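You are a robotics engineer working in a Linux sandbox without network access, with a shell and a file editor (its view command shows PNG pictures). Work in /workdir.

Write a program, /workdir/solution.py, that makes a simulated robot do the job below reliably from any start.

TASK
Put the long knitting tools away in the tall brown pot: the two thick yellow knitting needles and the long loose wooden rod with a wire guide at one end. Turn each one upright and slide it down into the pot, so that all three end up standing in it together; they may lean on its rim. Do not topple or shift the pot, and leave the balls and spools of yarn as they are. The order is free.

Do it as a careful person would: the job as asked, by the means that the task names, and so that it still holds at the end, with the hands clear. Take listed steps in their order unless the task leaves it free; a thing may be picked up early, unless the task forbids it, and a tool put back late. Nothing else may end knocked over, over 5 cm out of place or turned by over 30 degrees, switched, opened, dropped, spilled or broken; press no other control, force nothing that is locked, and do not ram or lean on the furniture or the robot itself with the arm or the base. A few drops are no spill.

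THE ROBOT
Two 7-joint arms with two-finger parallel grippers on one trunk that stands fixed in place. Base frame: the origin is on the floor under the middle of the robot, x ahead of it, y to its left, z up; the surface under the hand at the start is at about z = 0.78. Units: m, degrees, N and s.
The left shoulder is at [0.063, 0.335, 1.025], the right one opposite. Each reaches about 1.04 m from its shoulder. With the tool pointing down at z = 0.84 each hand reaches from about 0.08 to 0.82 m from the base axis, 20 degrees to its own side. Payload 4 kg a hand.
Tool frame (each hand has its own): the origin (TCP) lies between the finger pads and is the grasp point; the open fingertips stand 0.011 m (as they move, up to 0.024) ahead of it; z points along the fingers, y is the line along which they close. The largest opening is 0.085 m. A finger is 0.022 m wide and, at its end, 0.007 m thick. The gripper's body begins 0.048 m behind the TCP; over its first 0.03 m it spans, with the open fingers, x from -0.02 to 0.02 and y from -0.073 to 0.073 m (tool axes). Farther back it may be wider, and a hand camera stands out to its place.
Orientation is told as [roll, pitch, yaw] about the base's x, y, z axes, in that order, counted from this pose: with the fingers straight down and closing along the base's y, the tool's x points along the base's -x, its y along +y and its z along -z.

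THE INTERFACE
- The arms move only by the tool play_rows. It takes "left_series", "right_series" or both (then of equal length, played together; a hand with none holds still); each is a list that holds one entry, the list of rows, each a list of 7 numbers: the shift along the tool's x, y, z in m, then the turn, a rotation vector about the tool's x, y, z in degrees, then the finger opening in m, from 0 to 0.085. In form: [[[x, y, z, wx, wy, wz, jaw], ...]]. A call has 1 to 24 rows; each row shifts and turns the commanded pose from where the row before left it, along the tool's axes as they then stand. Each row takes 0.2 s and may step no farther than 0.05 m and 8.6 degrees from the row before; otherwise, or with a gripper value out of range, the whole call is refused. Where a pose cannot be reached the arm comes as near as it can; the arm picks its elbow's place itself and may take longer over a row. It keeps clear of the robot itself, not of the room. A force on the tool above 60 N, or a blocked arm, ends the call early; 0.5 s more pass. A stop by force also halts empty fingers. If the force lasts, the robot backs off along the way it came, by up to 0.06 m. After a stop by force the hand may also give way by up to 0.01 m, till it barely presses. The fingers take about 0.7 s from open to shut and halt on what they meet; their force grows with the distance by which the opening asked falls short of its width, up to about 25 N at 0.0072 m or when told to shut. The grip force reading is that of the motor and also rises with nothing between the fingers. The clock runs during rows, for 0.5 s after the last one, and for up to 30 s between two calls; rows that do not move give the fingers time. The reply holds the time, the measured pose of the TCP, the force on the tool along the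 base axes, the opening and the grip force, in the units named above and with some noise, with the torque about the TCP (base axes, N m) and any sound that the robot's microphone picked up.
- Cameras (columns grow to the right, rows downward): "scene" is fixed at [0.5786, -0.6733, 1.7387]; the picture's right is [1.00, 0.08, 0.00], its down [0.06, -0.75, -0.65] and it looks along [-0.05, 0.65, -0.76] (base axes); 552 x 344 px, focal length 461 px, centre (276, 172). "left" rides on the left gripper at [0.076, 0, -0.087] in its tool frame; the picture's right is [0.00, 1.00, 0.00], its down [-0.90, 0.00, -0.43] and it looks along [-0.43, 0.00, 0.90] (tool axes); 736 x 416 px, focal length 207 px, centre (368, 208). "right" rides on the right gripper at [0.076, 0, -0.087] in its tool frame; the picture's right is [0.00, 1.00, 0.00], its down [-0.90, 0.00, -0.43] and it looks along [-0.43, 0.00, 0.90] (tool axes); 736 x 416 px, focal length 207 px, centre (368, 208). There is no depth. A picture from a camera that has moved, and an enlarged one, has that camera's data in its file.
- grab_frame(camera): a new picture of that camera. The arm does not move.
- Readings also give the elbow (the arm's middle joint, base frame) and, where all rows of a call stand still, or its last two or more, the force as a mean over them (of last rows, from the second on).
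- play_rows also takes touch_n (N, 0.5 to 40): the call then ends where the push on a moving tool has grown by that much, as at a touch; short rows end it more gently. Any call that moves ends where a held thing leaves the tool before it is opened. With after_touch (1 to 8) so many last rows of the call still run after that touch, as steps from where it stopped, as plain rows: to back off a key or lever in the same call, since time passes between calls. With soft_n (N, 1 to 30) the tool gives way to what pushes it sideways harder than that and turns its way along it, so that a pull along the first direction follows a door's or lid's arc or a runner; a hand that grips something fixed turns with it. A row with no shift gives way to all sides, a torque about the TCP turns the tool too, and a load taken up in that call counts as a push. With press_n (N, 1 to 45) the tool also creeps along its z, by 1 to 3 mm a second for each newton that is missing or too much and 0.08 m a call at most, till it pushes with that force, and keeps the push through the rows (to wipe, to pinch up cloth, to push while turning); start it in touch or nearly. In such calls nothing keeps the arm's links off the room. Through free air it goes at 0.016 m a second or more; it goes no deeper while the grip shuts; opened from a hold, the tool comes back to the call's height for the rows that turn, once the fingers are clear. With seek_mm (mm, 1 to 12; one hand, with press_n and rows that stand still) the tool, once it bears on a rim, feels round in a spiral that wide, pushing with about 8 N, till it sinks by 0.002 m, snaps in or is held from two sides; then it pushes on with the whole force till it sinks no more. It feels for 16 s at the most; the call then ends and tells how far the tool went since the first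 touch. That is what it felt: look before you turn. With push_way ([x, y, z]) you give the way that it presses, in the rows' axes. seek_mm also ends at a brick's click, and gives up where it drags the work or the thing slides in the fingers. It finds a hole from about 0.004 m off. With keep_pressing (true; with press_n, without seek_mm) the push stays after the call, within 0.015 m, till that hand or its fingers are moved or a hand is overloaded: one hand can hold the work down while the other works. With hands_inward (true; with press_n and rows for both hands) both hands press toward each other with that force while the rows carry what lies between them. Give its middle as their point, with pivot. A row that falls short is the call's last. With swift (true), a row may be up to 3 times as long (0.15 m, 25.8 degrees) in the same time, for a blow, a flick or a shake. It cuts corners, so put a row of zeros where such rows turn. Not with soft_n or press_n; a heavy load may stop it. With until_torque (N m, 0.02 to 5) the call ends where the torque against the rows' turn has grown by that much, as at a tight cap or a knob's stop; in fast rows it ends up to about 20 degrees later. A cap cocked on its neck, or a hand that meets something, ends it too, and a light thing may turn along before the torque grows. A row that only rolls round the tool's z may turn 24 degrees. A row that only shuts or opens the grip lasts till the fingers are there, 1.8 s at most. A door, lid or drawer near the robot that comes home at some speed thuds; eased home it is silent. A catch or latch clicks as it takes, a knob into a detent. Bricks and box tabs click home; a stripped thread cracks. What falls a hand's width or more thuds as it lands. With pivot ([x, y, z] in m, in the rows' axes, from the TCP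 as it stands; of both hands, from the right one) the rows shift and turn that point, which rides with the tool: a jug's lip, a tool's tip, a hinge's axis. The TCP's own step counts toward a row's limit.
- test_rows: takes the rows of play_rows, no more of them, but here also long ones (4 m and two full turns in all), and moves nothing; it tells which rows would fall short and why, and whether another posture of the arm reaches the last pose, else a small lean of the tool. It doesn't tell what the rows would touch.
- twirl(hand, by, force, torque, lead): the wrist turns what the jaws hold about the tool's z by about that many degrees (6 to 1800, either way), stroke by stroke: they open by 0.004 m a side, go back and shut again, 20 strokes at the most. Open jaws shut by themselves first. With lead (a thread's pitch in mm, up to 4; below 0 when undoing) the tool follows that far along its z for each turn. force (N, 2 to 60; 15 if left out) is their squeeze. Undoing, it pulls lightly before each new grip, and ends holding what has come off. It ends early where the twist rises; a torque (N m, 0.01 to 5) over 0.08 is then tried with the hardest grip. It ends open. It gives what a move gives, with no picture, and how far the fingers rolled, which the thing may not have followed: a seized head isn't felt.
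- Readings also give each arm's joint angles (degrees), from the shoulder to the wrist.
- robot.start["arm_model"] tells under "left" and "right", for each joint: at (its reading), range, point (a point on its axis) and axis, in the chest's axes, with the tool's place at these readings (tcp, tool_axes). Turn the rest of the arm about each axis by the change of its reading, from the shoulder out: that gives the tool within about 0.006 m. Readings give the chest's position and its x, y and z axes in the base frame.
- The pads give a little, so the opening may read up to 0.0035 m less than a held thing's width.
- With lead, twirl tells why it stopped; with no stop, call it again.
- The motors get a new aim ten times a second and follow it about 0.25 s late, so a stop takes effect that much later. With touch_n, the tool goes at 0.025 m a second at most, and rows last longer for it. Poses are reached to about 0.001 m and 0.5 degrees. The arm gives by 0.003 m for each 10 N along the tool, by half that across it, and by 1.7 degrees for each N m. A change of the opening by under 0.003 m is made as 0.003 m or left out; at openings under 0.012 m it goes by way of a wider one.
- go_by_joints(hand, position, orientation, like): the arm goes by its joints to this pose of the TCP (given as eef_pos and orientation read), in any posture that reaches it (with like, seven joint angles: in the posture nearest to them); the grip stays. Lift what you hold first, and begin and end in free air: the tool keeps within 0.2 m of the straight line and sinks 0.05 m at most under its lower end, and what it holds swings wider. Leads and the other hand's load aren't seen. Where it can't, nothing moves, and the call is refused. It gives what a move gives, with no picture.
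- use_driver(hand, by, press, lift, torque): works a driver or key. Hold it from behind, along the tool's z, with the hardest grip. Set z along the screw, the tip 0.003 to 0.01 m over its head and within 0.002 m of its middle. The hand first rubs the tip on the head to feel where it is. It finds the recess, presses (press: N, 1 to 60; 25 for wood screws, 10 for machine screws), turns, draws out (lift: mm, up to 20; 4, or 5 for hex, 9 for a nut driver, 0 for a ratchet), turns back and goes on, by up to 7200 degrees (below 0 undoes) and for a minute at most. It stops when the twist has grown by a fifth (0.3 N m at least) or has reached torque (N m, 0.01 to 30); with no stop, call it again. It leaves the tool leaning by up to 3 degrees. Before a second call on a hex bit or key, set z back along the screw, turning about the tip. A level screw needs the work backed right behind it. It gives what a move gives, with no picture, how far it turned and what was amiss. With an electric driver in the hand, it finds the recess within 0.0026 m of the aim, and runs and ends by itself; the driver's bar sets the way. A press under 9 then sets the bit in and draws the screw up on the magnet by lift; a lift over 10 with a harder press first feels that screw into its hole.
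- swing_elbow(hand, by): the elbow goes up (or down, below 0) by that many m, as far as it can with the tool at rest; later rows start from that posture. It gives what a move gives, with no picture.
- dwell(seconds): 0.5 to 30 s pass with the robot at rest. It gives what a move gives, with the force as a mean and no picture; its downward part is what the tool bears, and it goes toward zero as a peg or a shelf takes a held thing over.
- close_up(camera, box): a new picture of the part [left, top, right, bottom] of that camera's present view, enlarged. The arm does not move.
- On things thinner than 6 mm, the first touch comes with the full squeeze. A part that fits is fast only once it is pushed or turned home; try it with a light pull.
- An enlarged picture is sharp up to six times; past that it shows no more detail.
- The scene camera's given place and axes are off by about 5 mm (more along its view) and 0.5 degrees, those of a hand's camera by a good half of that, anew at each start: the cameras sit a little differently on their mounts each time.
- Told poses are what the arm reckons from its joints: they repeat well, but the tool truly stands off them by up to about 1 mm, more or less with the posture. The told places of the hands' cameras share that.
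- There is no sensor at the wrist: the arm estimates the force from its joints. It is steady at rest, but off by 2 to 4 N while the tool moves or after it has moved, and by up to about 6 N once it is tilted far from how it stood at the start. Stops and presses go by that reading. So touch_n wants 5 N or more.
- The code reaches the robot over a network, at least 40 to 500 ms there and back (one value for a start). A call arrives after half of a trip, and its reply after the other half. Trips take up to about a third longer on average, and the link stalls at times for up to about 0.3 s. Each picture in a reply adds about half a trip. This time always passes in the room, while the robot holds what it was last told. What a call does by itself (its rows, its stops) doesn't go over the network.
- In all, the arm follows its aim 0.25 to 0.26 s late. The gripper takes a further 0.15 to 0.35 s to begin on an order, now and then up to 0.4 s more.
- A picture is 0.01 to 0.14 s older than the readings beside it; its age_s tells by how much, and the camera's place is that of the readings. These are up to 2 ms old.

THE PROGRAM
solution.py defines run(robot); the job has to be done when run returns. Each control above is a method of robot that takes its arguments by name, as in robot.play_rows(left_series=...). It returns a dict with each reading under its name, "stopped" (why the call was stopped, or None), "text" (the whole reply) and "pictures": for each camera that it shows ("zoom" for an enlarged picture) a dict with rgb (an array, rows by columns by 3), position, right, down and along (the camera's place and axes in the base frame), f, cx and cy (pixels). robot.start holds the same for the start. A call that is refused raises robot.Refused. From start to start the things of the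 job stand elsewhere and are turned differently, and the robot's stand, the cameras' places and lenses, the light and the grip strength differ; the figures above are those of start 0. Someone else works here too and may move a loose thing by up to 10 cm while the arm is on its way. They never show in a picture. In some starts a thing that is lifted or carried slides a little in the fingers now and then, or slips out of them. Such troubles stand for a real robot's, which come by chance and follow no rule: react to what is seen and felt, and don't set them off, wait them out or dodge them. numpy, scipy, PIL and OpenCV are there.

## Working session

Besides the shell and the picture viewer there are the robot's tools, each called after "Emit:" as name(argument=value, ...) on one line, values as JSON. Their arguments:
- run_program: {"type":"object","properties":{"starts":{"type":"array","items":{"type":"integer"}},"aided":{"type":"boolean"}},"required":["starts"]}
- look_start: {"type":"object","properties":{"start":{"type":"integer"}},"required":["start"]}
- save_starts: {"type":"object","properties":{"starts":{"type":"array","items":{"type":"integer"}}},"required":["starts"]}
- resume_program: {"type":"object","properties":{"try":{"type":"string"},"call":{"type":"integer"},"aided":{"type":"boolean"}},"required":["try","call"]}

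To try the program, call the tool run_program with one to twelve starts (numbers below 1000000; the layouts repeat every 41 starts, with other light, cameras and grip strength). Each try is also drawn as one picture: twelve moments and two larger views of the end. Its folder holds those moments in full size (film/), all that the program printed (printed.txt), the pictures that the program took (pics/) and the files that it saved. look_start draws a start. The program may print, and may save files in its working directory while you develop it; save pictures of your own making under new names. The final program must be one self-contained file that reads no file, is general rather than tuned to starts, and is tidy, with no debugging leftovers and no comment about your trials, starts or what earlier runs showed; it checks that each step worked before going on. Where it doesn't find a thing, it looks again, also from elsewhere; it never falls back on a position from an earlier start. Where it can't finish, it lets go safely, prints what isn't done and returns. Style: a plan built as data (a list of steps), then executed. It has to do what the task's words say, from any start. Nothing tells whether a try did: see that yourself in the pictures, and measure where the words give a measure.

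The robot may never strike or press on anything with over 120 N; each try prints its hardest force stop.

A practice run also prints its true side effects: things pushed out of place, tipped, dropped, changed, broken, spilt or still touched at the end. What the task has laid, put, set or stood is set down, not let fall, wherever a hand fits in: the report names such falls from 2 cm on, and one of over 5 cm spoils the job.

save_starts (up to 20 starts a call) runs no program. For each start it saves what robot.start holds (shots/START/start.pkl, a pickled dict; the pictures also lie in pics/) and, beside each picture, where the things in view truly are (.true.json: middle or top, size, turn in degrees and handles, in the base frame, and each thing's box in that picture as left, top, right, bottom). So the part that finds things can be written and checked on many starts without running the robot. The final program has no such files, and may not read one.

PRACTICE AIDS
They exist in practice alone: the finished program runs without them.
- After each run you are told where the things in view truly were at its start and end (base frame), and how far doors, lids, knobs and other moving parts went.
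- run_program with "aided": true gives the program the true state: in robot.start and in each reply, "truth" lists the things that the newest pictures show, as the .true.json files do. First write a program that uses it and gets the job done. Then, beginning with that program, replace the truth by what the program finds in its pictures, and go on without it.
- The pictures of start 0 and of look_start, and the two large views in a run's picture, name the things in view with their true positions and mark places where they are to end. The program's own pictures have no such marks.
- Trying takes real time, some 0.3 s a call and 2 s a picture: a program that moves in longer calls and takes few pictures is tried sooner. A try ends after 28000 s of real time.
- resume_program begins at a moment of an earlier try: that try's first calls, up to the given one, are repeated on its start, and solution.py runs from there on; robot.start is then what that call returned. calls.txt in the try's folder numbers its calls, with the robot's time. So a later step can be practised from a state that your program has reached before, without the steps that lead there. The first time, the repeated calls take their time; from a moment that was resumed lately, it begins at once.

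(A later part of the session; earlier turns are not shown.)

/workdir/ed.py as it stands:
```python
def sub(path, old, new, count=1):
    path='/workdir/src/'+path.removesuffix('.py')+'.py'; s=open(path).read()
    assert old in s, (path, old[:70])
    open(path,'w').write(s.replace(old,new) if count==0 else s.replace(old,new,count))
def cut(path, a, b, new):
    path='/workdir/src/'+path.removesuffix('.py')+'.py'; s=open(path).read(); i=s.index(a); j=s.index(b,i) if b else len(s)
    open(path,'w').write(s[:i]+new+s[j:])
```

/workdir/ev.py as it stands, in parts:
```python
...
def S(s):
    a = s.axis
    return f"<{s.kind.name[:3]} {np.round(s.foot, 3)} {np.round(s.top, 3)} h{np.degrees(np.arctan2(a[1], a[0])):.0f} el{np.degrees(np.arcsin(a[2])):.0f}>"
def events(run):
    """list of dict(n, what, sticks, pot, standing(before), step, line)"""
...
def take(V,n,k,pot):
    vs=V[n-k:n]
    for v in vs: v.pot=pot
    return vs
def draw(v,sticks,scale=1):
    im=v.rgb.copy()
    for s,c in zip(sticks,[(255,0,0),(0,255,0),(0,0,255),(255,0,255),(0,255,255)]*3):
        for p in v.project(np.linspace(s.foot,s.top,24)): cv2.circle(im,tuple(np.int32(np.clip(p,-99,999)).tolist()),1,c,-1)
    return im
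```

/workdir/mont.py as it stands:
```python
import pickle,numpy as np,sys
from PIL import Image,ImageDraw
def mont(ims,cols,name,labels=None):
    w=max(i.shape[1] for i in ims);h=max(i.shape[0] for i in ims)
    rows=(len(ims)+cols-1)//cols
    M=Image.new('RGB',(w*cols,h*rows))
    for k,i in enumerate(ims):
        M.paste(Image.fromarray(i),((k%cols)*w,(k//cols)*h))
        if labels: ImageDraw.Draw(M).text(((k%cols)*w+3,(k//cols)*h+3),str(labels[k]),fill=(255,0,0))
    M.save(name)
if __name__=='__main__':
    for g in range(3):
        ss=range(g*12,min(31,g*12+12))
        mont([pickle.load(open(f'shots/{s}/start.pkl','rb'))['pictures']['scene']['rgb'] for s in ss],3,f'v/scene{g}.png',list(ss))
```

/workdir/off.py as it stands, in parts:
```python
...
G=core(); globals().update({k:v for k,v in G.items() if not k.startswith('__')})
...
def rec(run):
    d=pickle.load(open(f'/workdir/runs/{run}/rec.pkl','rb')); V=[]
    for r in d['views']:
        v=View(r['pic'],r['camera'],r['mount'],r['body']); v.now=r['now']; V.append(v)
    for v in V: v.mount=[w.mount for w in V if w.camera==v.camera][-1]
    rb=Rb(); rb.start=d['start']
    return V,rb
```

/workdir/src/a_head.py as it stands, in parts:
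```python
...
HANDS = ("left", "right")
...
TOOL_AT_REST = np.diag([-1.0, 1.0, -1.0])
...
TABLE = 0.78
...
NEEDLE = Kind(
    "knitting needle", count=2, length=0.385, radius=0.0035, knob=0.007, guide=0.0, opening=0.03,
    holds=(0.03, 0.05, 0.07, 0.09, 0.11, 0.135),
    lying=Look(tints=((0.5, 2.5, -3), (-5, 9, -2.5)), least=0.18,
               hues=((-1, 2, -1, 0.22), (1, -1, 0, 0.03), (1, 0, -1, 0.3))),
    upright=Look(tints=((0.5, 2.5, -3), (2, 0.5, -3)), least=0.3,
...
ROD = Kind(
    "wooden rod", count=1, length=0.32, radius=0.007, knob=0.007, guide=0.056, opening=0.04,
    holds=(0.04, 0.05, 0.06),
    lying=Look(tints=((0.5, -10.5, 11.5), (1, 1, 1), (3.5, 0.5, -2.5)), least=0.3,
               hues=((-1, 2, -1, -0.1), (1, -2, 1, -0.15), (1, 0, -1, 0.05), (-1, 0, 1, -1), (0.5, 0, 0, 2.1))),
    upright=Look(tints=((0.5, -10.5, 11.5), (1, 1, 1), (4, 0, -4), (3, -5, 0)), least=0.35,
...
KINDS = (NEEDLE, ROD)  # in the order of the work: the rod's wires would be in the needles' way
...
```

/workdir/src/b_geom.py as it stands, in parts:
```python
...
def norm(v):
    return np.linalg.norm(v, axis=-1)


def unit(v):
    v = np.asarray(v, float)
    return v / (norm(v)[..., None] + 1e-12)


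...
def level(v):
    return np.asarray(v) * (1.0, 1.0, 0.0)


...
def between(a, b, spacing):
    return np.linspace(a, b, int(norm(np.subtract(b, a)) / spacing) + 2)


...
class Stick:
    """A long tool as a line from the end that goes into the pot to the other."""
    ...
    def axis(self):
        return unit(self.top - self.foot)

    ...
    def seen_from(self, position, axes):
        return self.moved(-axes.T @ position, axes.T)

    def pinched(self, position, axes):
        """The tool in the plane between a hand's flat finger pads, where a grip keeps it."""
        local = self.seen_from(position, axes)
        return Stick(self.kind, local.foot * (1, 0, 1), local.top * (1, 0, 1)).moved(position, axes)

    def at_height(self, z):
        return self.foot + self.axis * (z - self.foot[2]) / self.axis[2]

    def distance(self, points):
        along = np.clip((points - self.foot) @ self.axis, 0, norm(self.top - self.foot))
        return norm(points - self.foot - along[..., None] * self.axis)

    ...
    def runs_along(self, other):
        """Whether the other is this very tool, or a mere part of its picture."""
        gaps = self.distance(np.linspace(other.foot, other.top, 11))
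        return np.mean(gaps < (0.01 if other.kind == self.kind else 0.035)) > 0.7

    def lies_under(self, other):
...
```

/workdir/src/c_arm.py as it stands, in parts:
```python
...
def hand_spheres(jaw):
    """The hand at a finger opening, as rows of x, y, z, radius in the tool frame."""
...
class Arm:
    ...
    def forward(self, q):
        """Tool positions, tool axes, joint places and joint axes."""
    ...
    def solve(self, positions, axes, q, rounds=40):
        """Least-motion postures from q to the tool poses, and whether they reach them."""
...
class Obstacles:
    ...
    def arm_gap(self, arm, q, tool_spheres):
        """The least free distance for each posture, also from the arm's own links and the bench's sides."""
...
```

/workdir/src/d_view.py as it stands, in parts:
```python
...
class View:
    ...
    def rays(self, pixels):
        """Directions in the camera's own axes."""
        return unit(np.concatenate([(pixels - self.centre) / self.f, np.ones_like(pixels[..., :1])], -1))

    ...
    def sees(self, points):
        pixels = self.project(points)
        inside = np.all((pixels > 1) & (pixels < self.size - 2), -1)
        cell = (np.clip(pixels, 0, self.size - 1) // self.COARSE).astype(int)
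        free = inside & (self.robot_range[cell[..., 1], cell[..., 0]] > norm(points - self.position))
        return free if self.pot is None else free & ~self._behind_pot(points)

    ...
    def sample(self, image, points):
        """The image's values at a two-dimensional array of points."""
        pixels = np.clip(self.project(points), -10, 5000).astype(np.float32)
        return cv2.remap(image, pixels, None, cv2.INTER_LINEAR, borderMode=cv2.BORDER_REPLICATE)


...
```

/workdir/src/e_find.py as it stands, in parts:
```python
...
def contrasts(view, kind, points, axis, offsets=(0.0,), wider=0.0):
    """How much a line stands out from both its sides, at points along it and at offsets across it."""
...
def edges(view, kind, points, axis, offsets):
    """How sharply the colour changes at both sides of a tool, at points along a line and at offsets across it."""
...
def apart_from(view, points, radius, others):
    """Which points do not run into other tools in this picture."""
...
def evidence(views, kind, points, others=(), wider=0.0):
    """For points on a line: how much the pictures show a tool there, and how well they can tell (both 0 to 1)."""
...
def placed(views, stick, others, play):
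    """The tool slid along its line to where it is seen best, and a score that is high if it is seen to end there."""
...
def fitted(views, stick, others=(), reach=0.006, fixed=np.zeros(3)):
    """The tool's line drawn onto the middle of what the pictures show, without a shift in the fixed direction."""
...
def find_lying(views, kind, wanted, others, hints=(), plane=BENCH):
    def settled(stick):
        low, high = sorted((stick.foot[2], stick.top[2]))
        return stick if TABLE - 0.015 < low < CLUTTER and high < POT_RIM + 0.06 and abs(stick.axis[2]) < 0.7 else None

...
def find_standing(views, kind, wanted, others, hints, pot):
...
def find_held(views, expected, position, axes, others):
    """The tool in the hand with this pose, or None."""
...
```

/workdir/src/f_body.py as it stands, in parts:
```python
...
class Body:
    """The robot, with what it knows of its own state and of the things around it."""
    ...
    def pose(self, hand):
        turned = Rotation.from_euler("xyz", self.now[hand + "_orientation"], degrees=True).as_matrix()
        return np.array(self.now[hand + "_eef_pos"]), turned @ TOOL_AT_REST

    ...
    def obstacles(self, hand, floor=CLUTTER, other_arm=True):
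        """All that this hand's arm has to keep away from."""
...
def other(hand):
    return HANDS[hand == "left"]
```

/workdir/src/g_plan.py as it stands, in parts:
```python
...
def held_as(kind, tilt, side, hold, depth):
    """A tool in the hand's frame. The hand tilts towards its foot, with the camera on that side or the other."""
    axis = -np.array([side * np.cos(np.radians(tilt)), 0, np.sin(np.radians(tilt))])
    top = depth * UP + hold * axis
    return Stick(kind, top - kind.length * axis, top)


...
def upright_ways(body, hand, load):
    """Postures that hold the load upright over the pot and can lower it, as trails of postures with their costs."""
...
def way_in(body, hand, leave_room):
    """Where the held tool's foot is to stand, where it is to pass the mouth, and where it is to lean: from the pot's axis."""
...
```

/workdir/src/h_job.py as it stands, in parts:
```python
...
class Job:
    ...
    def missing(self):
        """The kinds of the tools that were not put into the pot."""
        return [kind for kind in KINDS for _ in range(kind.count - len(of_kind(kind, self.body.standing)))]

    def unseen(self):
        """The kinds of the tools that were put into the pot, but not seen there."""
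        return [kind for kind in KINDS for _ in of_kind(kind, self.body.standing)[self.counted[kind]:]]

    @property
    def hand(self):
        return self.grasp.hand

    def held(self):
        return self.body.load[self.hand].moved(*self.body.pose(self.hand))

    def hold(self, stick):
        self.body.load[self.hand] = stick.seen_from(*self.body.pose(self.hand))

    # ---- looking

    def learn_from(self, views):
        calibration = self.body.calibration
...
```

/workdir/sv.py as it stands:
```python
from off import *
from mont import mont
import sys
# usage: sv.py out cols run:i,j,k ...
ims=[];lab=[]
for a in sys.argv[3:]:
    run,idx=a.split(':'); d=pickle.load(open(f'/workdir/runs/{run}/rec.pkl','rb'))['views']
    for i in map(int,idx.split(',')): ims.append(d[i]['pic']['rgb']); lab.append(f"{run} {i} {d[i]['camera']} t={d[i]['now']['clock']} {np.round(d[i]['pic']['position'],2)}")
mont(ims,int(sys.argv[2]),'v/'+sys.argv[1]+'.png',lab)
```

```bash
cd /workdir; cat > t40.py <<'E'
from ev import *
run='016_start21'; V,rb=rec(run); E=events(run)
e=[e for e in E if e['what']=='standing' and e['n']==32][0]
b=Body(rb); b.now=dict(V[31].now); b.pot=e['pot']
def setq(b,hand,q):
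    p,ax,_,_=b.arms[hand].forward(q); b.now[hand+'_joint angles']=q; b.now[hand+'_eef_pos']=p[0]
    b.now[hand+'_orientation']=Rotation.from_matrix(ax[0]@TOOL_AT_REST).as_euler('xyz',degrees=True)
for hand in HANDS:
  for kind,st in ((ROD,(0,1,0.04)),(NEEDLE,(25,1,0.135)),(NEEDLE,(35,1,0.03))):
    load=held_as(kind,*st,0.013); b.standing=[]
    tr,c=upright_ways(b,hand,load); b.standing=e['sticks']; arm=b.arms[hand]
    gap=b.obstacles(hand,TABLE+0.05,other_arm=False).arm_gap(arm,tr,hand_spheres(0.04)).min(1)
    ax=arm.forward(tr[:,0])[1]; hd=np.round(np.degrees(np.arctan2(-ax[:,1,2],-ax[:,0,2])))%360
    print(hand,kind.name,st)
    for h in np.unique(hd):
        i=np.flatnonzero(hd==h); i=i[np.argmin(c[i])]
        out=''
        if kind is ROD:
            setq(b,hand,tr[i,0]); b.load[hand]=load; G['LOG']=lambda *a:globals().update(last=a); w=way_in(b,hand,False); b.load[hand]=None
            out=w and [np.round(x,3) for x in last[1:] if not isinstance(x,str)]
        print('  ',h,(hd==h).sum(),round(c[i],2),round(gap[i],3),out)
E
python3 t40.py
```

```text
left wooden rod (0, 1, 0.04)
   45.0 3 0.64 -0.011 None
   60.0 5 0.09 -0.014 None
   75.0 5 0.09 -0.008 None
   90.0 4 0.05 -0.006 None
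   105.0 5 0.39 -0.019 None
left knitting needle (25, 1, 0.135)
   60.0 6 0.07 -0.013 
   75.0 6 0.02 -0.012 
   90.0 4 0.02 -0.006 
   105.0 4 0.1 -0.02 
   120.0 3 0.9 -0.026 
   135.0 1 0.38 -0.021 
left knitting needle (35, 1, 0.03)
   90.0 4 0.02 -0.01 
   105.0 4 0.02 -0.008 
   120.0 2 0.23 -0.015 
   135.0 2 0.22 -0.008 
   150.0 3 0.24 -0.01 
right wooden rod (0, 1, 0.04)
   135.0 1 0.74 -0.02 None
right knitting needle (25, 1, 0.135)
   135.0 2 0.41 -0.021 
   240.0 3 0.49 0.023 
   255.0 3 0.61 0.018 
   285.0 2 1.22 0.012 
right knitting needle (35, 1, 0.03)
   150.0 3 0.68 -0.01 
   165.0 3 0.58 0.005 
   180.0 4 0.06 0.023 
   195.0 7 0.23 0.038 
   210.0 7 0.26 0.049 
   225.0 7 0.11 0.057 
   240.0 3 0.0 0.052 
   255.0 3 0.08 0.048 
   270.0 1 0.76 0.028 <sys>:0: UserWarning: Gimbal lock detected. Setting third angle to zero since it is not possible to uniquely determine all angles.
```

```bash
cd /workdir; cat > t41.py <<'E'
from ev import *
import sys
ang=lambda v:int(np.degrees(np.arctan2(v[1],v[0])))
for run in sorted(os.listdir('runs')):
    if run[:3] not in sys.argv[1:]: continue
    E=events(run); out=[]; w=None
    for e in E:
        if e['what']=='way': w=e['tail']
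        if e['what']=='standing' and w is not None:
            out.append(f"fall {ang(-w[0]):4d} lean {ang(w[2]-w[0]):4d} {norm(level(w[2]-w[0])):.3f} -> {str([ang(s.axis) for s in e['sticks']]):16s}"); w=None
    print(run.ljust(12),np.round(E[0]['pot'][:2],2),' | '.join(out))
E
python3 t41.py 014 016
```

```text
014_start12  [ 0.44 -0.21] fall  -18 lean  -19 0.049 -> [-20]            | fall  -74 lean -100 0.049 -> [-100, -20]     
014_start13  [ 0.44 -0.16] fall   18 lean   19 0.049 -> [16]             | fall  -45 lean  -75 0.050 -> [6, -65]         | fall  135 lean  125 0.040 -> [25, -64, 116]  
014_start14  [ 0.49 -0.16] fall  -18 lean  -19 0.049 -> [-18]            | fall  -65 lean  -64 0.031 -> [-64, -18]       | fall -135 lean -171 0.030 -> [-18, -65, -176]
014_start15  [ 0.44 -0.16] fall   18 lean   19 0.049 -> [18]             | fall  114 lean  122 0.031 -> [121, 12]        | fall -135 lean -106 0.047 -> [121, 17, -113] 
014_start16  [ 0.44 -0.21] fall  -18 lean  -19 0.049 -> [-18]            | fall   45 lean   75 0.050 -> [69, -18]        | fall  114 lean  169 0.024 -> [-14, 67, 126]  
014_start7   [ 0.44 -0.16] fall   18 lean   19 0.049 -> [18]             | fall  105 lean  114 0.031 -> [106, 15]        | fall -164 lean -117 0.037 -> [21, 111, -132] 
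014_start8   [ 0.44 -0.16] fall   18 lean   19 0.049 -> [19]             | fall  -45 lean  -64 0.036 -> [19, -54]        | fall -135 lean -172 0.036 -> [-56, 19, -179] 
014_start9   [ 0.44 -0.26] fall  -45 lean  -41 0.050 -> [-41]           
016_start12  [ 0.44 -0.21] fall  -18 lean  -19 0.049 -> [-18]            | fall  -65 lean  -96 0.049 -> [-94, -18]       | fall -142 lean -165 0.027 -> [-94, -20, 172] 
016_start17  [ 0.44 -0.21] fall  -45 lean  -41 0.050 -> [-40]            | fall   24 lean   -4 0.031 -> [-6, -40]        | fall -135 lean  170 0.032 -> [-7, -39, -149] 
016_start18  [ 0.44 -0.16] fall   18 lean   19 0.049 -> [15]             | fall  -45 lean  -75 0.050 -> [-49, 13]        | fall   45 lean  106 0.004 -> [15, -33, 113]  
016_start20  [ 0.44 -0.11] fall   18 lean   19 0.049 -> [17]             | fall  114 lean  128 0.036 -> [12, 132]        | fall   45 lean   66 0.017 -> [21, 122, 67]   
016_start21  [ 0.44 -0.16] fall   18 lean   19 0.049 -> [15]             | fall  105 lean  117 0.028 -> [14, 114]       
016_start22  [ 0.44 -0.26] fall  -45 lean  -41 0.050 -> [-38]            | fall   24 lean   27 0.032 -> [42, -41]        | fall   74 lean   93 0.012 -> [37, -40, 112]  
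016_start23  [ 0.44 -0.16] fall   18 lean   19 0.049 -> [18]             | fall   95 lean  119 0.026 -> [129, 14]        | fall -135 lean -106 0.047 -> [25, 126, -127] 
016_start9   [ 0.44 -0.26] fall  -45 lean  -41 0.050 -> [-41]            | fall   15 lean   25 0.030 -> [-43, 27]        | fall   74 lean   95 0.032 -> [22, -42, 90]   
```

```bash
cd /workdir; python3 sv.py a 3 016_start18:39,43 016_start22:43 016_start20:54,55,58,61,71,85
```

```text
(no output)
```

View /workdir/v/a.png

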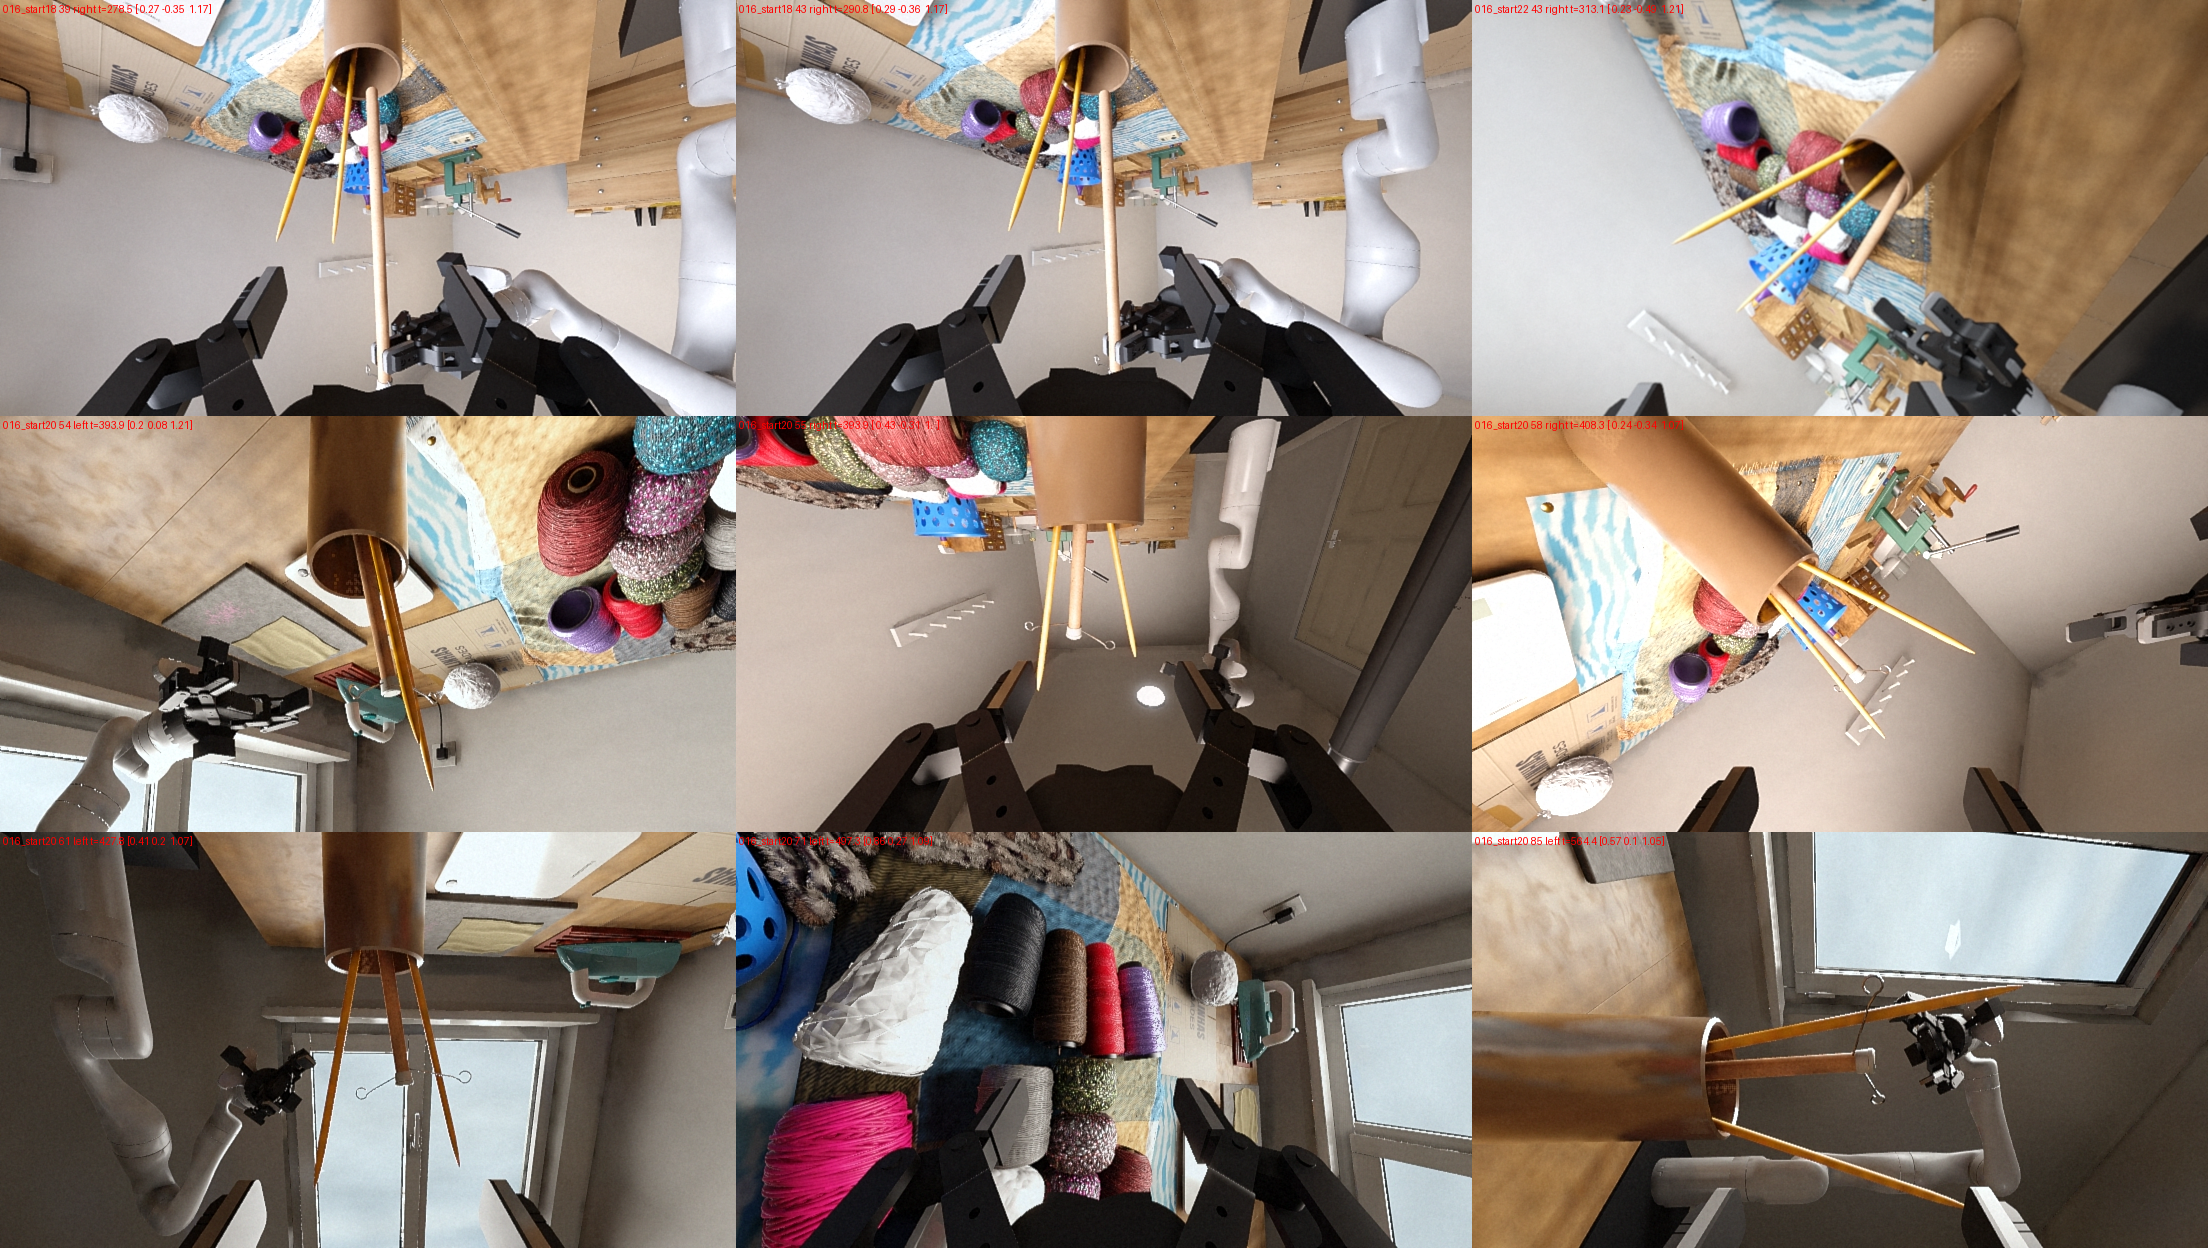

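```bash
cd /workdir; cat > t42.py <<'E'
from ev import *
run='016_start20'; V,rb=rec(run); E=events(run)
pot=np.array([.44,-.11,0])
for v in V: v.pot=pot
nee=[e for e in E if e['what']=='standing' and e['n']==59][0]['sticks'][:2]
# the rod by hand: cap in two views
def ray(v,px):
    p,a=v.pose(); return p,a@v.rays(np.array(px,float))
def meet(rs):
    A=sum(np.eye(3)-np.outer(d,d) for p,d in rs); return np.linalg.solve(A,sum((np.eye(3)-np.outer(d,d))@p for p,d in rs))
top=meet([ray(V[55],(338,216)),ray(V[61],(404,246)),ray(V[85],(393,229))]); print(top)
mid=np.array([.452,-.11,.941]); rod=Stick(ROD,mid-0.16*unit(top-mid),mid+0.16*unit(top-mid)); print(S(rod))
ims=[]
for i in (52,53,54,55,56,57,58,59,60,61,66,67,68,83,84,85):
    v=V[i]; pts=between(rod.at_height(1.0),rod.at_height(1.08),0.003); seen=v.sees(pts)
    c=np.median(v.sample(v.logs,pts[:,None])[:,0],0)
    print(i,v.camera,'seen',seen.mean().round(2),'apart',apart_from(v,pts,.007,nee).mean().round(2),np.round(np.exp(c)-14),np.round(np.float32(ROD.upright.hues)[:,:3]@c-np.float32(ROD.upright.hues)[:,3],2),'con',contrasts(v,ROD,pts,rod.axis,(-.0015,0,.0015)).max(1).mean().round(2),'edge',edges(v,ROD,pts,rod.axis,np.array([-.0015,0,.0015])).max(1).mean().round(2))
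for idx in ((52,53,54,55),(54,55,56,57,58),(57,58,59,60,61)):
    vs=[V[i] for i in idx]; print(idx,round(placed(vs,rod,nee,0.018)[1],2),[S(s) for s in find_standing(vs,ROD,1,nee,[],pot)],[S(s) for s in find_standing(vs,ROD,1,nee,[rod],pot)])
E
V=1 python3 t42.py
```

```text
[ 0.467 -0.095  1.085]
<woo [ 0.436 -0.127  0.783] [ 0.468 -0.093  1.099] h46 el82>
52 left seen 1.0 apart 1.0 [103.  56.  25.] [ 0.25  0.05  0.9  -0.    0.38] con 2.45 edge 0.62
53 left seen 1.0 apart 0.0 [120.  63.   8.] [ 0.87 -0.57  1.6  -0.7   0.45] con 0.0 edge 1.0
54 left seen 1.0 apart 0.07 [95. 50. 21.] [ 0.24  0.06  0.95 -0.05  0.35] con 1.72 edge 0.94
55 right seen 1.0 apart 1.0 [255. 234. 204.] [0.23 0.07 0.01 0.89 0.8 ] con 0.94 edge 0.28
56 right seen 1.0 apart 0.93 [255. 250. 223.] [ 0.26  0.04 -0.08  0.98  0.8 ] con 1.88 edge 0.51
57 right seen 1.0 apart 0.25 [255. 253. 226.] [ 0.28  0.02 -0.09  0.99  0.8 ] con 0.83 edge 0.83
58 right seen 1.0 apart 0.61 [255. 255. 235.] [ 0.25  0.05 -0.12  1.02  0.8 ] con 0.71 edge 0.62
59 left seen 1.0 apart 1.0 [100.  55.  26.] [0.21 0.09 0.83 0.07 0.37] con 3.16 edge 0.66
60 left seen 1.0 apart 1.0 [97. 54. 25.] [0.25 0.05 0.83 0.07 0.35] con 3.12 edge 0.5
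61 left seen 1.0 apart 1.0 [101.  57.  28.] [0.22 0.08 0.81 0.09 0.37] con 2.94 edge 0.52
66 left seen 1.0 apart 1.0 [128.  73.  37.] [0.24 0.06 0.83 0.07 0.48] con 2.14 edge 0.22
67 left seen 1.0 apart 0.5 [142.  90.  51.] [0.24 0.06 0.67 0.23 0.52] con 1.78 edge 0.59
68 left seen 1.0 apart 0.96 [133.  79.  42.] [0.23 0.07 0.75 0.15 0.49] con 2.3 edge 0.31
83 left seen 1.0 apart 1.0 [103.  55.  25.] [ 0.23  0.07  0.9  -0.    0.38] con 2.55 edge 0.29
84 left seen 1.0 apart 0.89 [144.  87.  46.] [0.24 0.06 0.76 0.14 0.53] con 2.22 edge 0.33
85 left seen 1.0 apart 1.0 [114.  62.  28.] [ 0.27  0.03  0.92 -0.02  0.43] con 2.39 edge 0.32
wooden rod guesses 36 excess [0.39]
wooden rod guesses 37 excess [0.39]
(52, 53, 54, 55) 0.63 ['<woo [ 0.421 -0.127  0.802] [ 0.477 -0.063  1.111] h50 el75>'] ['<woo [ 0.421 -0.127  0.802] [ 0.477 -0.063  1.111] h50 el75>']
wooden rod guesses 47 excess [0.14]
wooden rod guesses 48 excess [0.14]
(54, 55, 56, 57, 58) 0.65 ['<woo [ 0.427 -0.08   0.799] [ 0.468 -0.135  1.113] h-53 el78>'] ['<woo [ 0.427 -0.08   0.799] [ 0.468 -0.135  1.113] h-53 el78>']
(57, 58, 59, 60, 61) 0.67 [] []
```

```bash
cd /workdir; cat >> t42.py <<'E'
from mont import mont
print('----')
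for idx,n in (((52,53,54,55),56),((54,55,56,57,58),59),((57,58,59,60,61),62)):
    vs=[V[i] for i in idx]; e=[e for e in E if e['what']=='standing' and e['n']==n][0]; ne=e['sticks'][:2]
    f=fitted(vs,rod,ne)
    print(idx,'true',round(placed(vs,rod,ne,0.018)[1],2),'fitted',S(f),round(placed(vs,f,ne,0.018)[1],2),[S(s) for s in find_standing(vs,ROD,1,ne,e['sticks'][2:],pot)])
    pts=between(rod.foot,rod.top+0.06*rod.axis,0.012); sh,w=evidence(vs,ROD,pts,ne); print(np.round(sh,1),np.round(w,1),sep='\n')
mont([draw(V[i],[rod,*ne,f]) for i in (52,55,57,58,59,61)],3,'v/a.png',['']*6)
E
python3 t42.py | sed -n '/----/,$p'; grep -A12 "^\[55 " runs/016_start20/log.txt | cut -c1-100 | head -30
```

```text
----
(52, 53, 54, 55) true 0.63 fitted <woo [ 0.418 -0.136  0.786] [ 0.472 -0.088  1.098] h41 el77> 0.7 ['<woo [ 0.418 -0.137  0.787] [ 0.472 -0.088  1.1  ] h42 el77>']
[0.  0.  0.  0.  0.  0.  0.  0.  0.  0.  0.  0.  0.  0.  1.  1.  1.  0.9 0.9 1.  1.  1.  1.  1.  1.  0.6 1.  0.6 0.2 0.1 0.3 0.3 0.2]
[0. 0. 0. 0. 0. 0. 0. 0. 0. 0. 0. 0. 0. 0. 1. 1. 1. 1. 1. 1. 1. 1. 1. 1. 1. 1. 1. 1. 1. 1. 1. 1. 1.]
(54, 55, 56, 57, 58) true 0.65 fitted <woo [ 0.418 -0.134  0.785] [ 0.471 -0.093  1.099] h38 el78> 0.73 ['<woo [ 0.427 -0.08   0.799] [ 0.468 -0.135  1.113] h-53 el78>']
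[0.  0.  0.  0.  0.  0.  0.  0.  0.  0.  0.  0.  0.  0.  0.  0.  0.  0.7 0.7 1.  1.  1.  0.9 1.  0.9 0.9 0.7 0.2 0.  0.  0.  0.  0. ]
[0. 0. 0. 0. 0. 0. 0. 0. 0. 0. 0. 0. 0. 0. 0. 0. 0. 1. 1. 1. 1. 1. 1. 1. 1. 1. 1. 1. 1. 1. 1. 1. 1.]
(57, 58, 59, 60, 61) true 0.67 fitted <woo [ 0.418 -0.118  0.783] [ 0.469 -0.093  1.1  ] h26 el80> 0.71 []
[0.  0.  0.  0.  0.  0.  0.  0.  0.  0.  0.  0.  0.  0.  0.  0.  0.7 1.  1.  1.  1.  1.  0.9 1.  0.9 0.9 0.8 0.1 0.  0.  0.  0.  0. ]
[0. 0. 0. 0. 0. 0. 0. 0. 0. 0. 0. 0. 0. 0. 0. 0. 1. 1. 1. 1. 1. 1. 1. 1. 1. 1. 1. 1. 1. 1. 1. 1. 1.]
[55 cpu 72] pot score 0.8149797592312098
[55 cpu 72] pot [ 0.4399 -0.1087  0.    ]
[56 cpu 73] knitting needle guesses 89 excess [0.42 0.44]
[56 cpu 74] standing <kni foot [ 0.431 -0.115  0.794] top [ 0.518 -0.08   1.166] h 22 el 76> <kni fo
[59 cpu 76] knitting needle guesses 146 excess [0.44 0.33]
[59 cpu 77] standing <kni foot [ 0.455 -0.134  0.8  ] top [ 0.386 -0.02   1.16 ] h 121 el 70> <kni f
[62 cpu 80] knitting needle guesses 194 excess [0.48 0.4  0.08]
[62 cpu 80] knitting needle guesses 194 excess [0.48 0.38]
[62 cpu 81] standing <kni foot [ 0.458 -0.131  0.794] top [ 0.387 -0.022  1.155] h 123 el 70> <kni f
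[62 cpu 81] SETBACK not all that was put in is seen to stand in the pot
[66 cpu 83] pot score 0.669562419681382
[66 cpu 83] pot [ 0.4412 -0.1086  0.    ]
[66 cpu 85] wooden rod guesses 19 excess [0.19 0.19 0.17]
[66 cpu 85] marks 0.12 0.5
```

View /workdir/v/a.png

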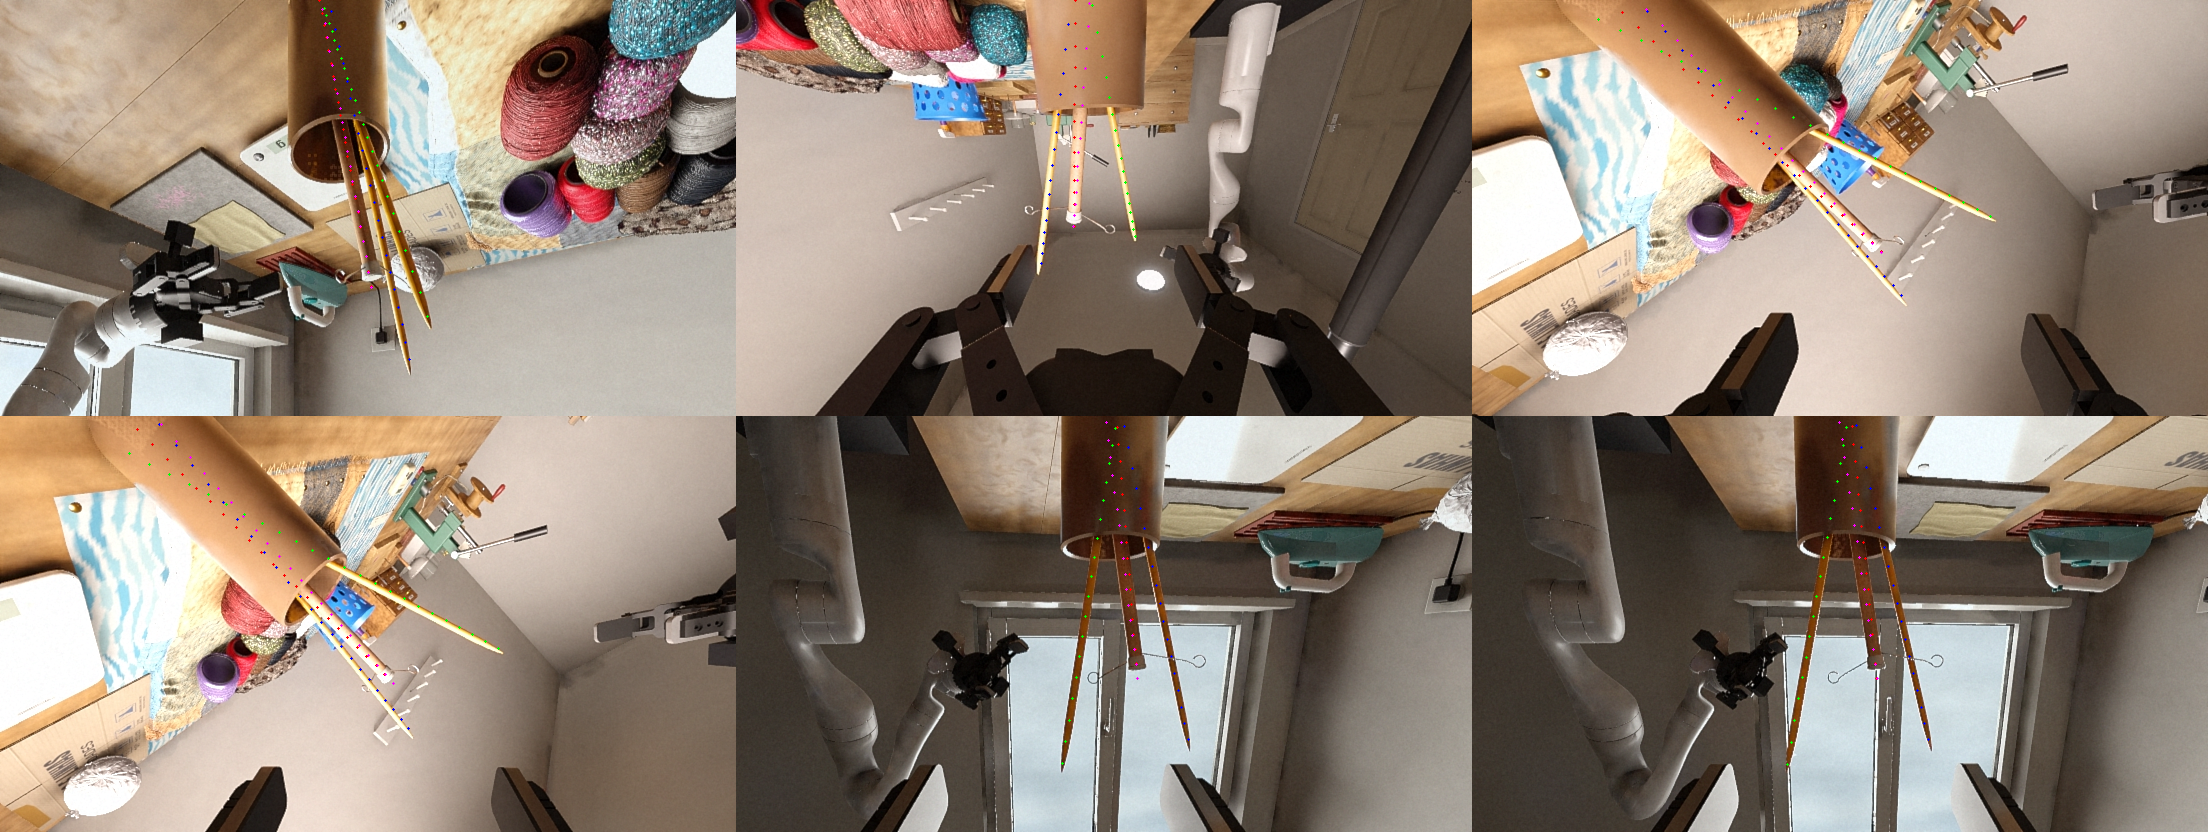

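```bash
cd /workdir; cat > e1.py <<'E'
from ed import *
sub('b_geom', '''        gaps = self.distance(np.linspace(other.foot, other.top, 11))
        return np.mean(gaps < (0.01 if other.kind == self.kind else 0.035)) > 0.7
''', '''        gaps = self.distance(np.linspace(other.foot, other.top, 11))
        return np.mean(gaps < (0.01 if other.kind == self.kind or self.upright else 0.035)) > 0.7
''')
sub('b_geom', '''    @property
    def least(self):''', '''    @property
    def upright(self):
        return abs(self.axis[2]) > 0.7

    @property
    def least(self):''')
sub('e_find', "and abs(stick.axis[2]) < 0.7 else None", "and not stick.upright else None")
E
python3 e1.py
cat > t32.py <<'E'
from ev import *
import sys
tot=[0,0]
for run in sorted(os.listdir('runs')):
    if run[:3] not in sys.argv[2:]: continue
    V,rb=rec(run); E=events(run); put=[]; way=False; prev=0
    for e in E:
        if e['what']=='way': way=True
        if e['what']=='held':
            last=e['sticks'][0]
            if 'h' in sys.argv[1]:
                vs=take(V,e['n'],3,e['pot']); hand=other(vs[0].camera)
                b=Body(rb); b.now=vs[-1].now; pos,ax=b.pose(hand)
                ex=Stick(last.kind,last.foot-e['tail'][0],last.top-e['tail'][1]).pinched(pos,ax)
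                s=find_held(vs,ex,pos,ax,e['standing'])
                if last.kind is ROD or s is None: print(run,e['n'],s and (s.seen_from(pos,ax).foot,ex.seen_from(pos,ax).foot,f"{placed(vs,s,e['standing'],0)[1]:.2f}"))
        if e['what']=='standing' and e['step']!='watch' and 's' in sys.argv[1]:
            k=7
            if e['step']=='confirm':
                k=4 if way else 5
                if way: put.append(last.kind)
            way=False
            vs=take(V,e['n'],k,e['pot']); found=[]
            for k in KINDS: found+=find_standing(vs,k,k.count,found,[s for s in e['standing'] if s.kind is k],e['pot'])
            got=[s.kind for s in found]
            tot[got==put]+=1
            if got!=put or 'v' in sys.argv[1]: print(run,e['n'],e['step'][0],'ok ' if got==put else 'BAD',len(put),*[f"{s.kind.name[0]} {np.round(s.top-e['pot'],2)} {placed(vs,s,[o for o in found if o is not s],0)[1]:.2f}" for s in found])
print(tot)
E
python3 t32.py s 016 > o1 & python3 t32.py s 013 014 >o2; wait; cat o1 o2
```

```text
016_start12 32 c BAD 2 k [-0.02 -0.09  1.17] 0.85 k [ 0.08 -0.03  1.17] 0.85 w [0.06 0.03 1.1 ] 0.38
016_start12 39 s BAD 2 k [-0.02 -0.08  1.16] 0.84 k [ 0.08 -0.03  1.17] 0.85 w [0.04 0.01 1.12] 0.52
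016_start18 53 c BAD 3 k [0.08 0.03 1.16] 0.81 k [ 0.09 -0.05  1.15] 0.55
016_start21 64 s BAD 2 k [0.09 0.03 1.17] 0.78 k [-0.05  0.09  1.16] 0.61 w [-0.01  0.08  1.11] 0.39
016_start21 92 s BAD 2 k [0.09 0.03 1.16] 0.80 k [-0.05  0.09  1.16] 0.63 w [-0.04  0.02  1.1 ] 0.41
016_start22 32 c BAD 2 k [0.06 0.07 1.17] 0.75 k [ 0.07 -0.05  1.17] 0.79 w [0.06 0.06 1.1 ] 0.50
016_start22 51 s BAD 2 k [0.06 0.07 1.16] 0.80 k [ 0.07 -0.05  1.16] 0.83 w [-0.04  0.05  1.1 ] 0.57
[7, 34]
013_start2 53 l BAD 2 k [ 0.09 -0.01  1.17] 0.41 w [ 0.01 -0.03  1.12] 0.40
013_start2 59 l BAD 2 k [ 0.08 -0.02  1.16] 0.72
013_start2 62 l BAD 2 k [ 0.07 -0.02  1.16] 0.71
013_start4 44 l BAD 2
013_start5 65 c BAD 3 k [ 0.09 -0.03  1.15] 0.61 k [ 0.07 -0.01  1.16] 0.68
013_start6 32 c BAD 2 k [0.09 0.02 1.17] 0.73
013_start6 39 s BAD 2 k [0.08 0.03 1.17] 0.73
013_start6 46 s BAD 2 k [0.09 0.02 1.17] 0.73
013_start6 53 s BAD 2 k [0.09 0.02 1.17] 0.42 k [0.08 0.03 1.17] 0.33 w [0.05 0.04 1.07] 0.48
013_start7 32 c BAD 2 k [ 0.08 -0.03  1.17] 0.77
013_start7 45 c BAD 3 k [ 0.08 -0.02  1.16] 0.69 w [-0.05 -0.02  1.08] 0.62
013_start7 52 s BAD 3 k [ 0.08 -0.02  1.17] 0.82 w [-0.06 -0.03  1.1 ] 0.73
013_start7 59 s BAD 3 k [ 0.08 -0.02  1.17] 0.77 w [-0.06 -0.03  1.1 ] 0.75
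013_start7 66 s BAD 3 k [ 0.09 -0.02  1.17] 0.76 w [-0.06 -0.03  1.09] 0.79
013_start8 41 s BAD 1 k [0.09 0.02 1.17] 0.61 w [0.06 0.03 1.09] 0.50
013_start8 59 s BAD 1 k [0.09 0.02 1.17] 0.52 w [0.06 0.01 1.12] 0.46
013_start8 108 c BAD 2 k [0.06 0.03 1.17] 0.70
013_start8 119 l BAD 2 k [0.08 0.03 1.13] 0.50
013_start8 122 l BAD 2 k [0.08 0.04 1.13] 0.49
013_start8 125 l BAD 2 k [0.08 0.03 1.13] 0.51
013_start8 128 l BAD 2 k [0.08 0.04 1.13] 0.51
013_start8 131 l BAD 2 k [0.08 0.04 1.13] 0.43
013_start9 45 c BAD 3 k [ 0.06 -0.05  1.16] 0.67 k [ 0.08 -0.07  1.15] 0.64
013_start9 52 s BAD 3 k [ 0.08 -0.06  1.16] 0.56
013_start9 59 s BAD 3 k [ 0.08 -0.07  1.16] 0.76 k [ 0.07 -0.05  1.17] 0.47
013_start9 66 s BAD 3 k [ 0.08 -0.07  1.16] 0.79 k [ 0.07 -0.05  1.17] 0.40
013_start9 73 s BAD 3 k [ 0.08 -0.06  1.16] 0.69 k [ 0.07 -0.05  1.17] 0.47
014_start14 32 c BAD 2 k [ 0.04 -0.09  1.16] 0.83 k [ 0.09 -0.03  1.17] 0.78 w [ 0.06 -0.02  1.11] 0.60
[28, 50]
```

```bash
cd /workdir; for d in runs/01[346]*; do echo -n "$d "; awk '/wooden rod guesses/{g=$0; m=""} /marks/{m=m" "$5"/"$6} /\] (lying|close) .*woo/{sub(/.*excess/,"",g); printf "%s %s%s | ", $4, g, m}' $d/log.txt | cut -c1-250; echo; done | grep -v '^$'
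```

```text
runs/013_start2 lying [6 cpu 9] wooden rod guesses 142 scores [0.78 0.45 0.43] 1.0/0.04 0.0/0.0 0.05/0.07 | lying [29 cpu 44] wooden rod guesses 46 scores [0.75 0.6  0.54] 0.28/0.79 0.06/0.14 0.19/0.16 | close [45 cpu 61] wooden rod guesses 13 scores [0.86] 1.0/0.5 
runs/013_start3 lying [6 cpu 9] wooden rod guesses 125 scores [0.67 0.52 0.34] 1.0/0.05 0.1/0.11 0.0/0.01 | close [35 cpu 52] wooden rod guesses 15 scores [0.88] 1.0/0.5 | 
runs/013_start4 lying [6 cpu 9] wooden rod guesses 156 scores [0.73 0.43 0.38] 1.0/0.01 0.0/0.06 0.0/0.0 | close [35 cpu 48] wooden rod guesses 13 scores [0.79] 1.0/0.13 | 
runs/013_start5 lying [6 cpu 9] wooden rod guesses 135 scores [0.8  0.47 0.42] 1.0/0.0 0.03/0.03 0.07/0.05 | lying [29 cpu 42] wooden rod guesses 25 scores [0.74 0.5 ] 0.02/1.0 0.09/0.0 | lying [39 cpu 55] wooden rod guesses 37 scores [0.78] 1.0/0.0 | close [55 cpu 
runs/013_start6 lying [6 cpu 8] wooden rod guesses 135 scores [0.75 0.42 0.32] 1.0/0.02 0.0/0.0 0.0/0.02 | lying [39 cpu 48] wooden rod guesses 18 scores [0.8  0.38] 0.17/1.0 0.0/0.07 | lying [46 cpu 52] wooden rod guesses 19 scores [0.47 0.51 0.32] 0.08/1.0 0.5/0.4
runs/013_start7 lying [6 cpu 9] wooden rod guesses 144 scores [0.73 0.55 0.33] 1.0/0.0 0.0/0.02 0.02/0.0 | close [35 cpu 46] wooden rod guesses 13 scores [0.86] 1.0/0.5 | 
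runs/013_start8 lying [6 cpu 8] wooden rod guesses 132 scores [0.82 0.51 0.36] 1.0/0.0 0.21/0.0 0.0/0.0 | lying [30 cpu 46] wooden rod guesses 34 scores [0.57 0.55 0.51] 0.0/1.0 0.0/0.02 0.27/0.24 | lying [41 cpu 63] wooden rod guesses 32 scores [0.61 0.43 0.35] 1.0
runs/013_start9 lying [6 cpu 8] wooden rod guesses 143 scores [0.74] 0.97/0.06 | close [35 cpu 40] wooden rod guesses 13 scores [0.87] 1.0/0.5 | 
runs/014_start12 lying  [0.41 0.11 0.1 ] 0.95/0.04 0.0/0.24 0.0/0.0 | close  [0.45] 1.0/0.11 | lying  [0.56 0.26 0.24] 0.0/1.0 0.03/0.05 0.5/0.13 | 
runs/014_start13 lying  [0.36 0.14] 1.0/0.02 0.03/0.0 | close  [0.57] 1.0/0.5 | 
runs/014_start14 lying  [0.47 0.09 0.05] 0.91/0.04 0.26/0.47 0.0/0.0 | close  [0.55] 1.0/0.5 | 
runs/014_start15 lying  [0.49 0.14 0.09] 1.0/0.0 0.07/0.0 0.03/0.17 | close  [0.58] 1.0/0.5 | 
runs/014_start16 lying  [0.48 0.1  0.04] 0.0/1.0 0.0/0.02 0.0/0.02 | close  [0.56] 1.0/0.5 | 
runs/014_start7 lying  [0.45 0.24 0.12] 0.0/1.0 0.01/0.0 0.06/0.24 | close  [0.58] 1.0/0.5 | 
runs/014_start8 lying  [0.47 0.19 0.04] 0.0/1.0 0.0/0.24 0.14/0.37 | close  [0.56] 1.0/0.5 | 
runs/014_start9 lying  [0.32 0.08 0.04] 0.95/0.13 0.0/0.03 0.2/0.14 | 
runs/016_start12 lying  [0.47 0.08 0.13] 0.06/0.95 0.49/0.04 0.0/0.0 | lying  [0.46 0.22 0.2 ] 1.0/0.0 0.25/0.1 0.5/0.11 | close  [0.56] 1.0/0.5 | 
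runs/016_start17 lying  [0.56 0.17 0.02] 0.04/1.0 0.11/0.15 0.03/0.0 | close  [0.54] 1.0/0.0 | 
runs/016_start18 lying  [0.47] 0.02/1.0 | close  [0.56] 1.0/0.5 | 
runs/016_start20 lying  [0.54 0.19 0.12] 0.06/1.0 0.0/0.0 0.33/0.0 | lying  [0.46 0.29] 0.0/1.0 0.42/0.1 | close  [0.56] 1.0/0.5 | lying  [0.19 0.19 0.17] 0.12/0.5 0.13/0.62 0.0/0.06 | close  [0.24] 0.0/0.13 | lying  [0.04 0.03 0.03] 0.0/0.0 0.09/0.2 0.18/0.78 | 
runs/016_start21 lying  [0.49 0.18 0.02] 0.88/0.06 0.0/0.0 0.0/0.0 | lying  [0.49 0.06 0.01] 0.22/1.0 0.13/0.0 0.0/0.19 | close  [0.52] 0.83/0.23 | lying  [0.49 0.15 0.05] 0.0/1.0 0.5/0.44 0.17/0.5 | lying  [0.53 0.07] 0.09/0.91 0.46/0.15 | lying  [0.45 0.18] 0.06/1.
runs/016_start22 lying  [0.51 0.05 0.03] 0.03/1.0 0.0/0.5 0.01/0.0 | close  [0.56] 1.0/0.49 | 
runs/016_start23 lying  [0.5  0.17 0.08] 0.05/1.0 0.19/0.02 0.07/0.22 | close  [0.58] 1.0/0.5 | 
runs/016_start9 lying  [0.28 0.12 0.08] 0.94/0.11 0.0/0.02 0.0/0.08 | close  [0.42] 1.0/0.12 | 
```

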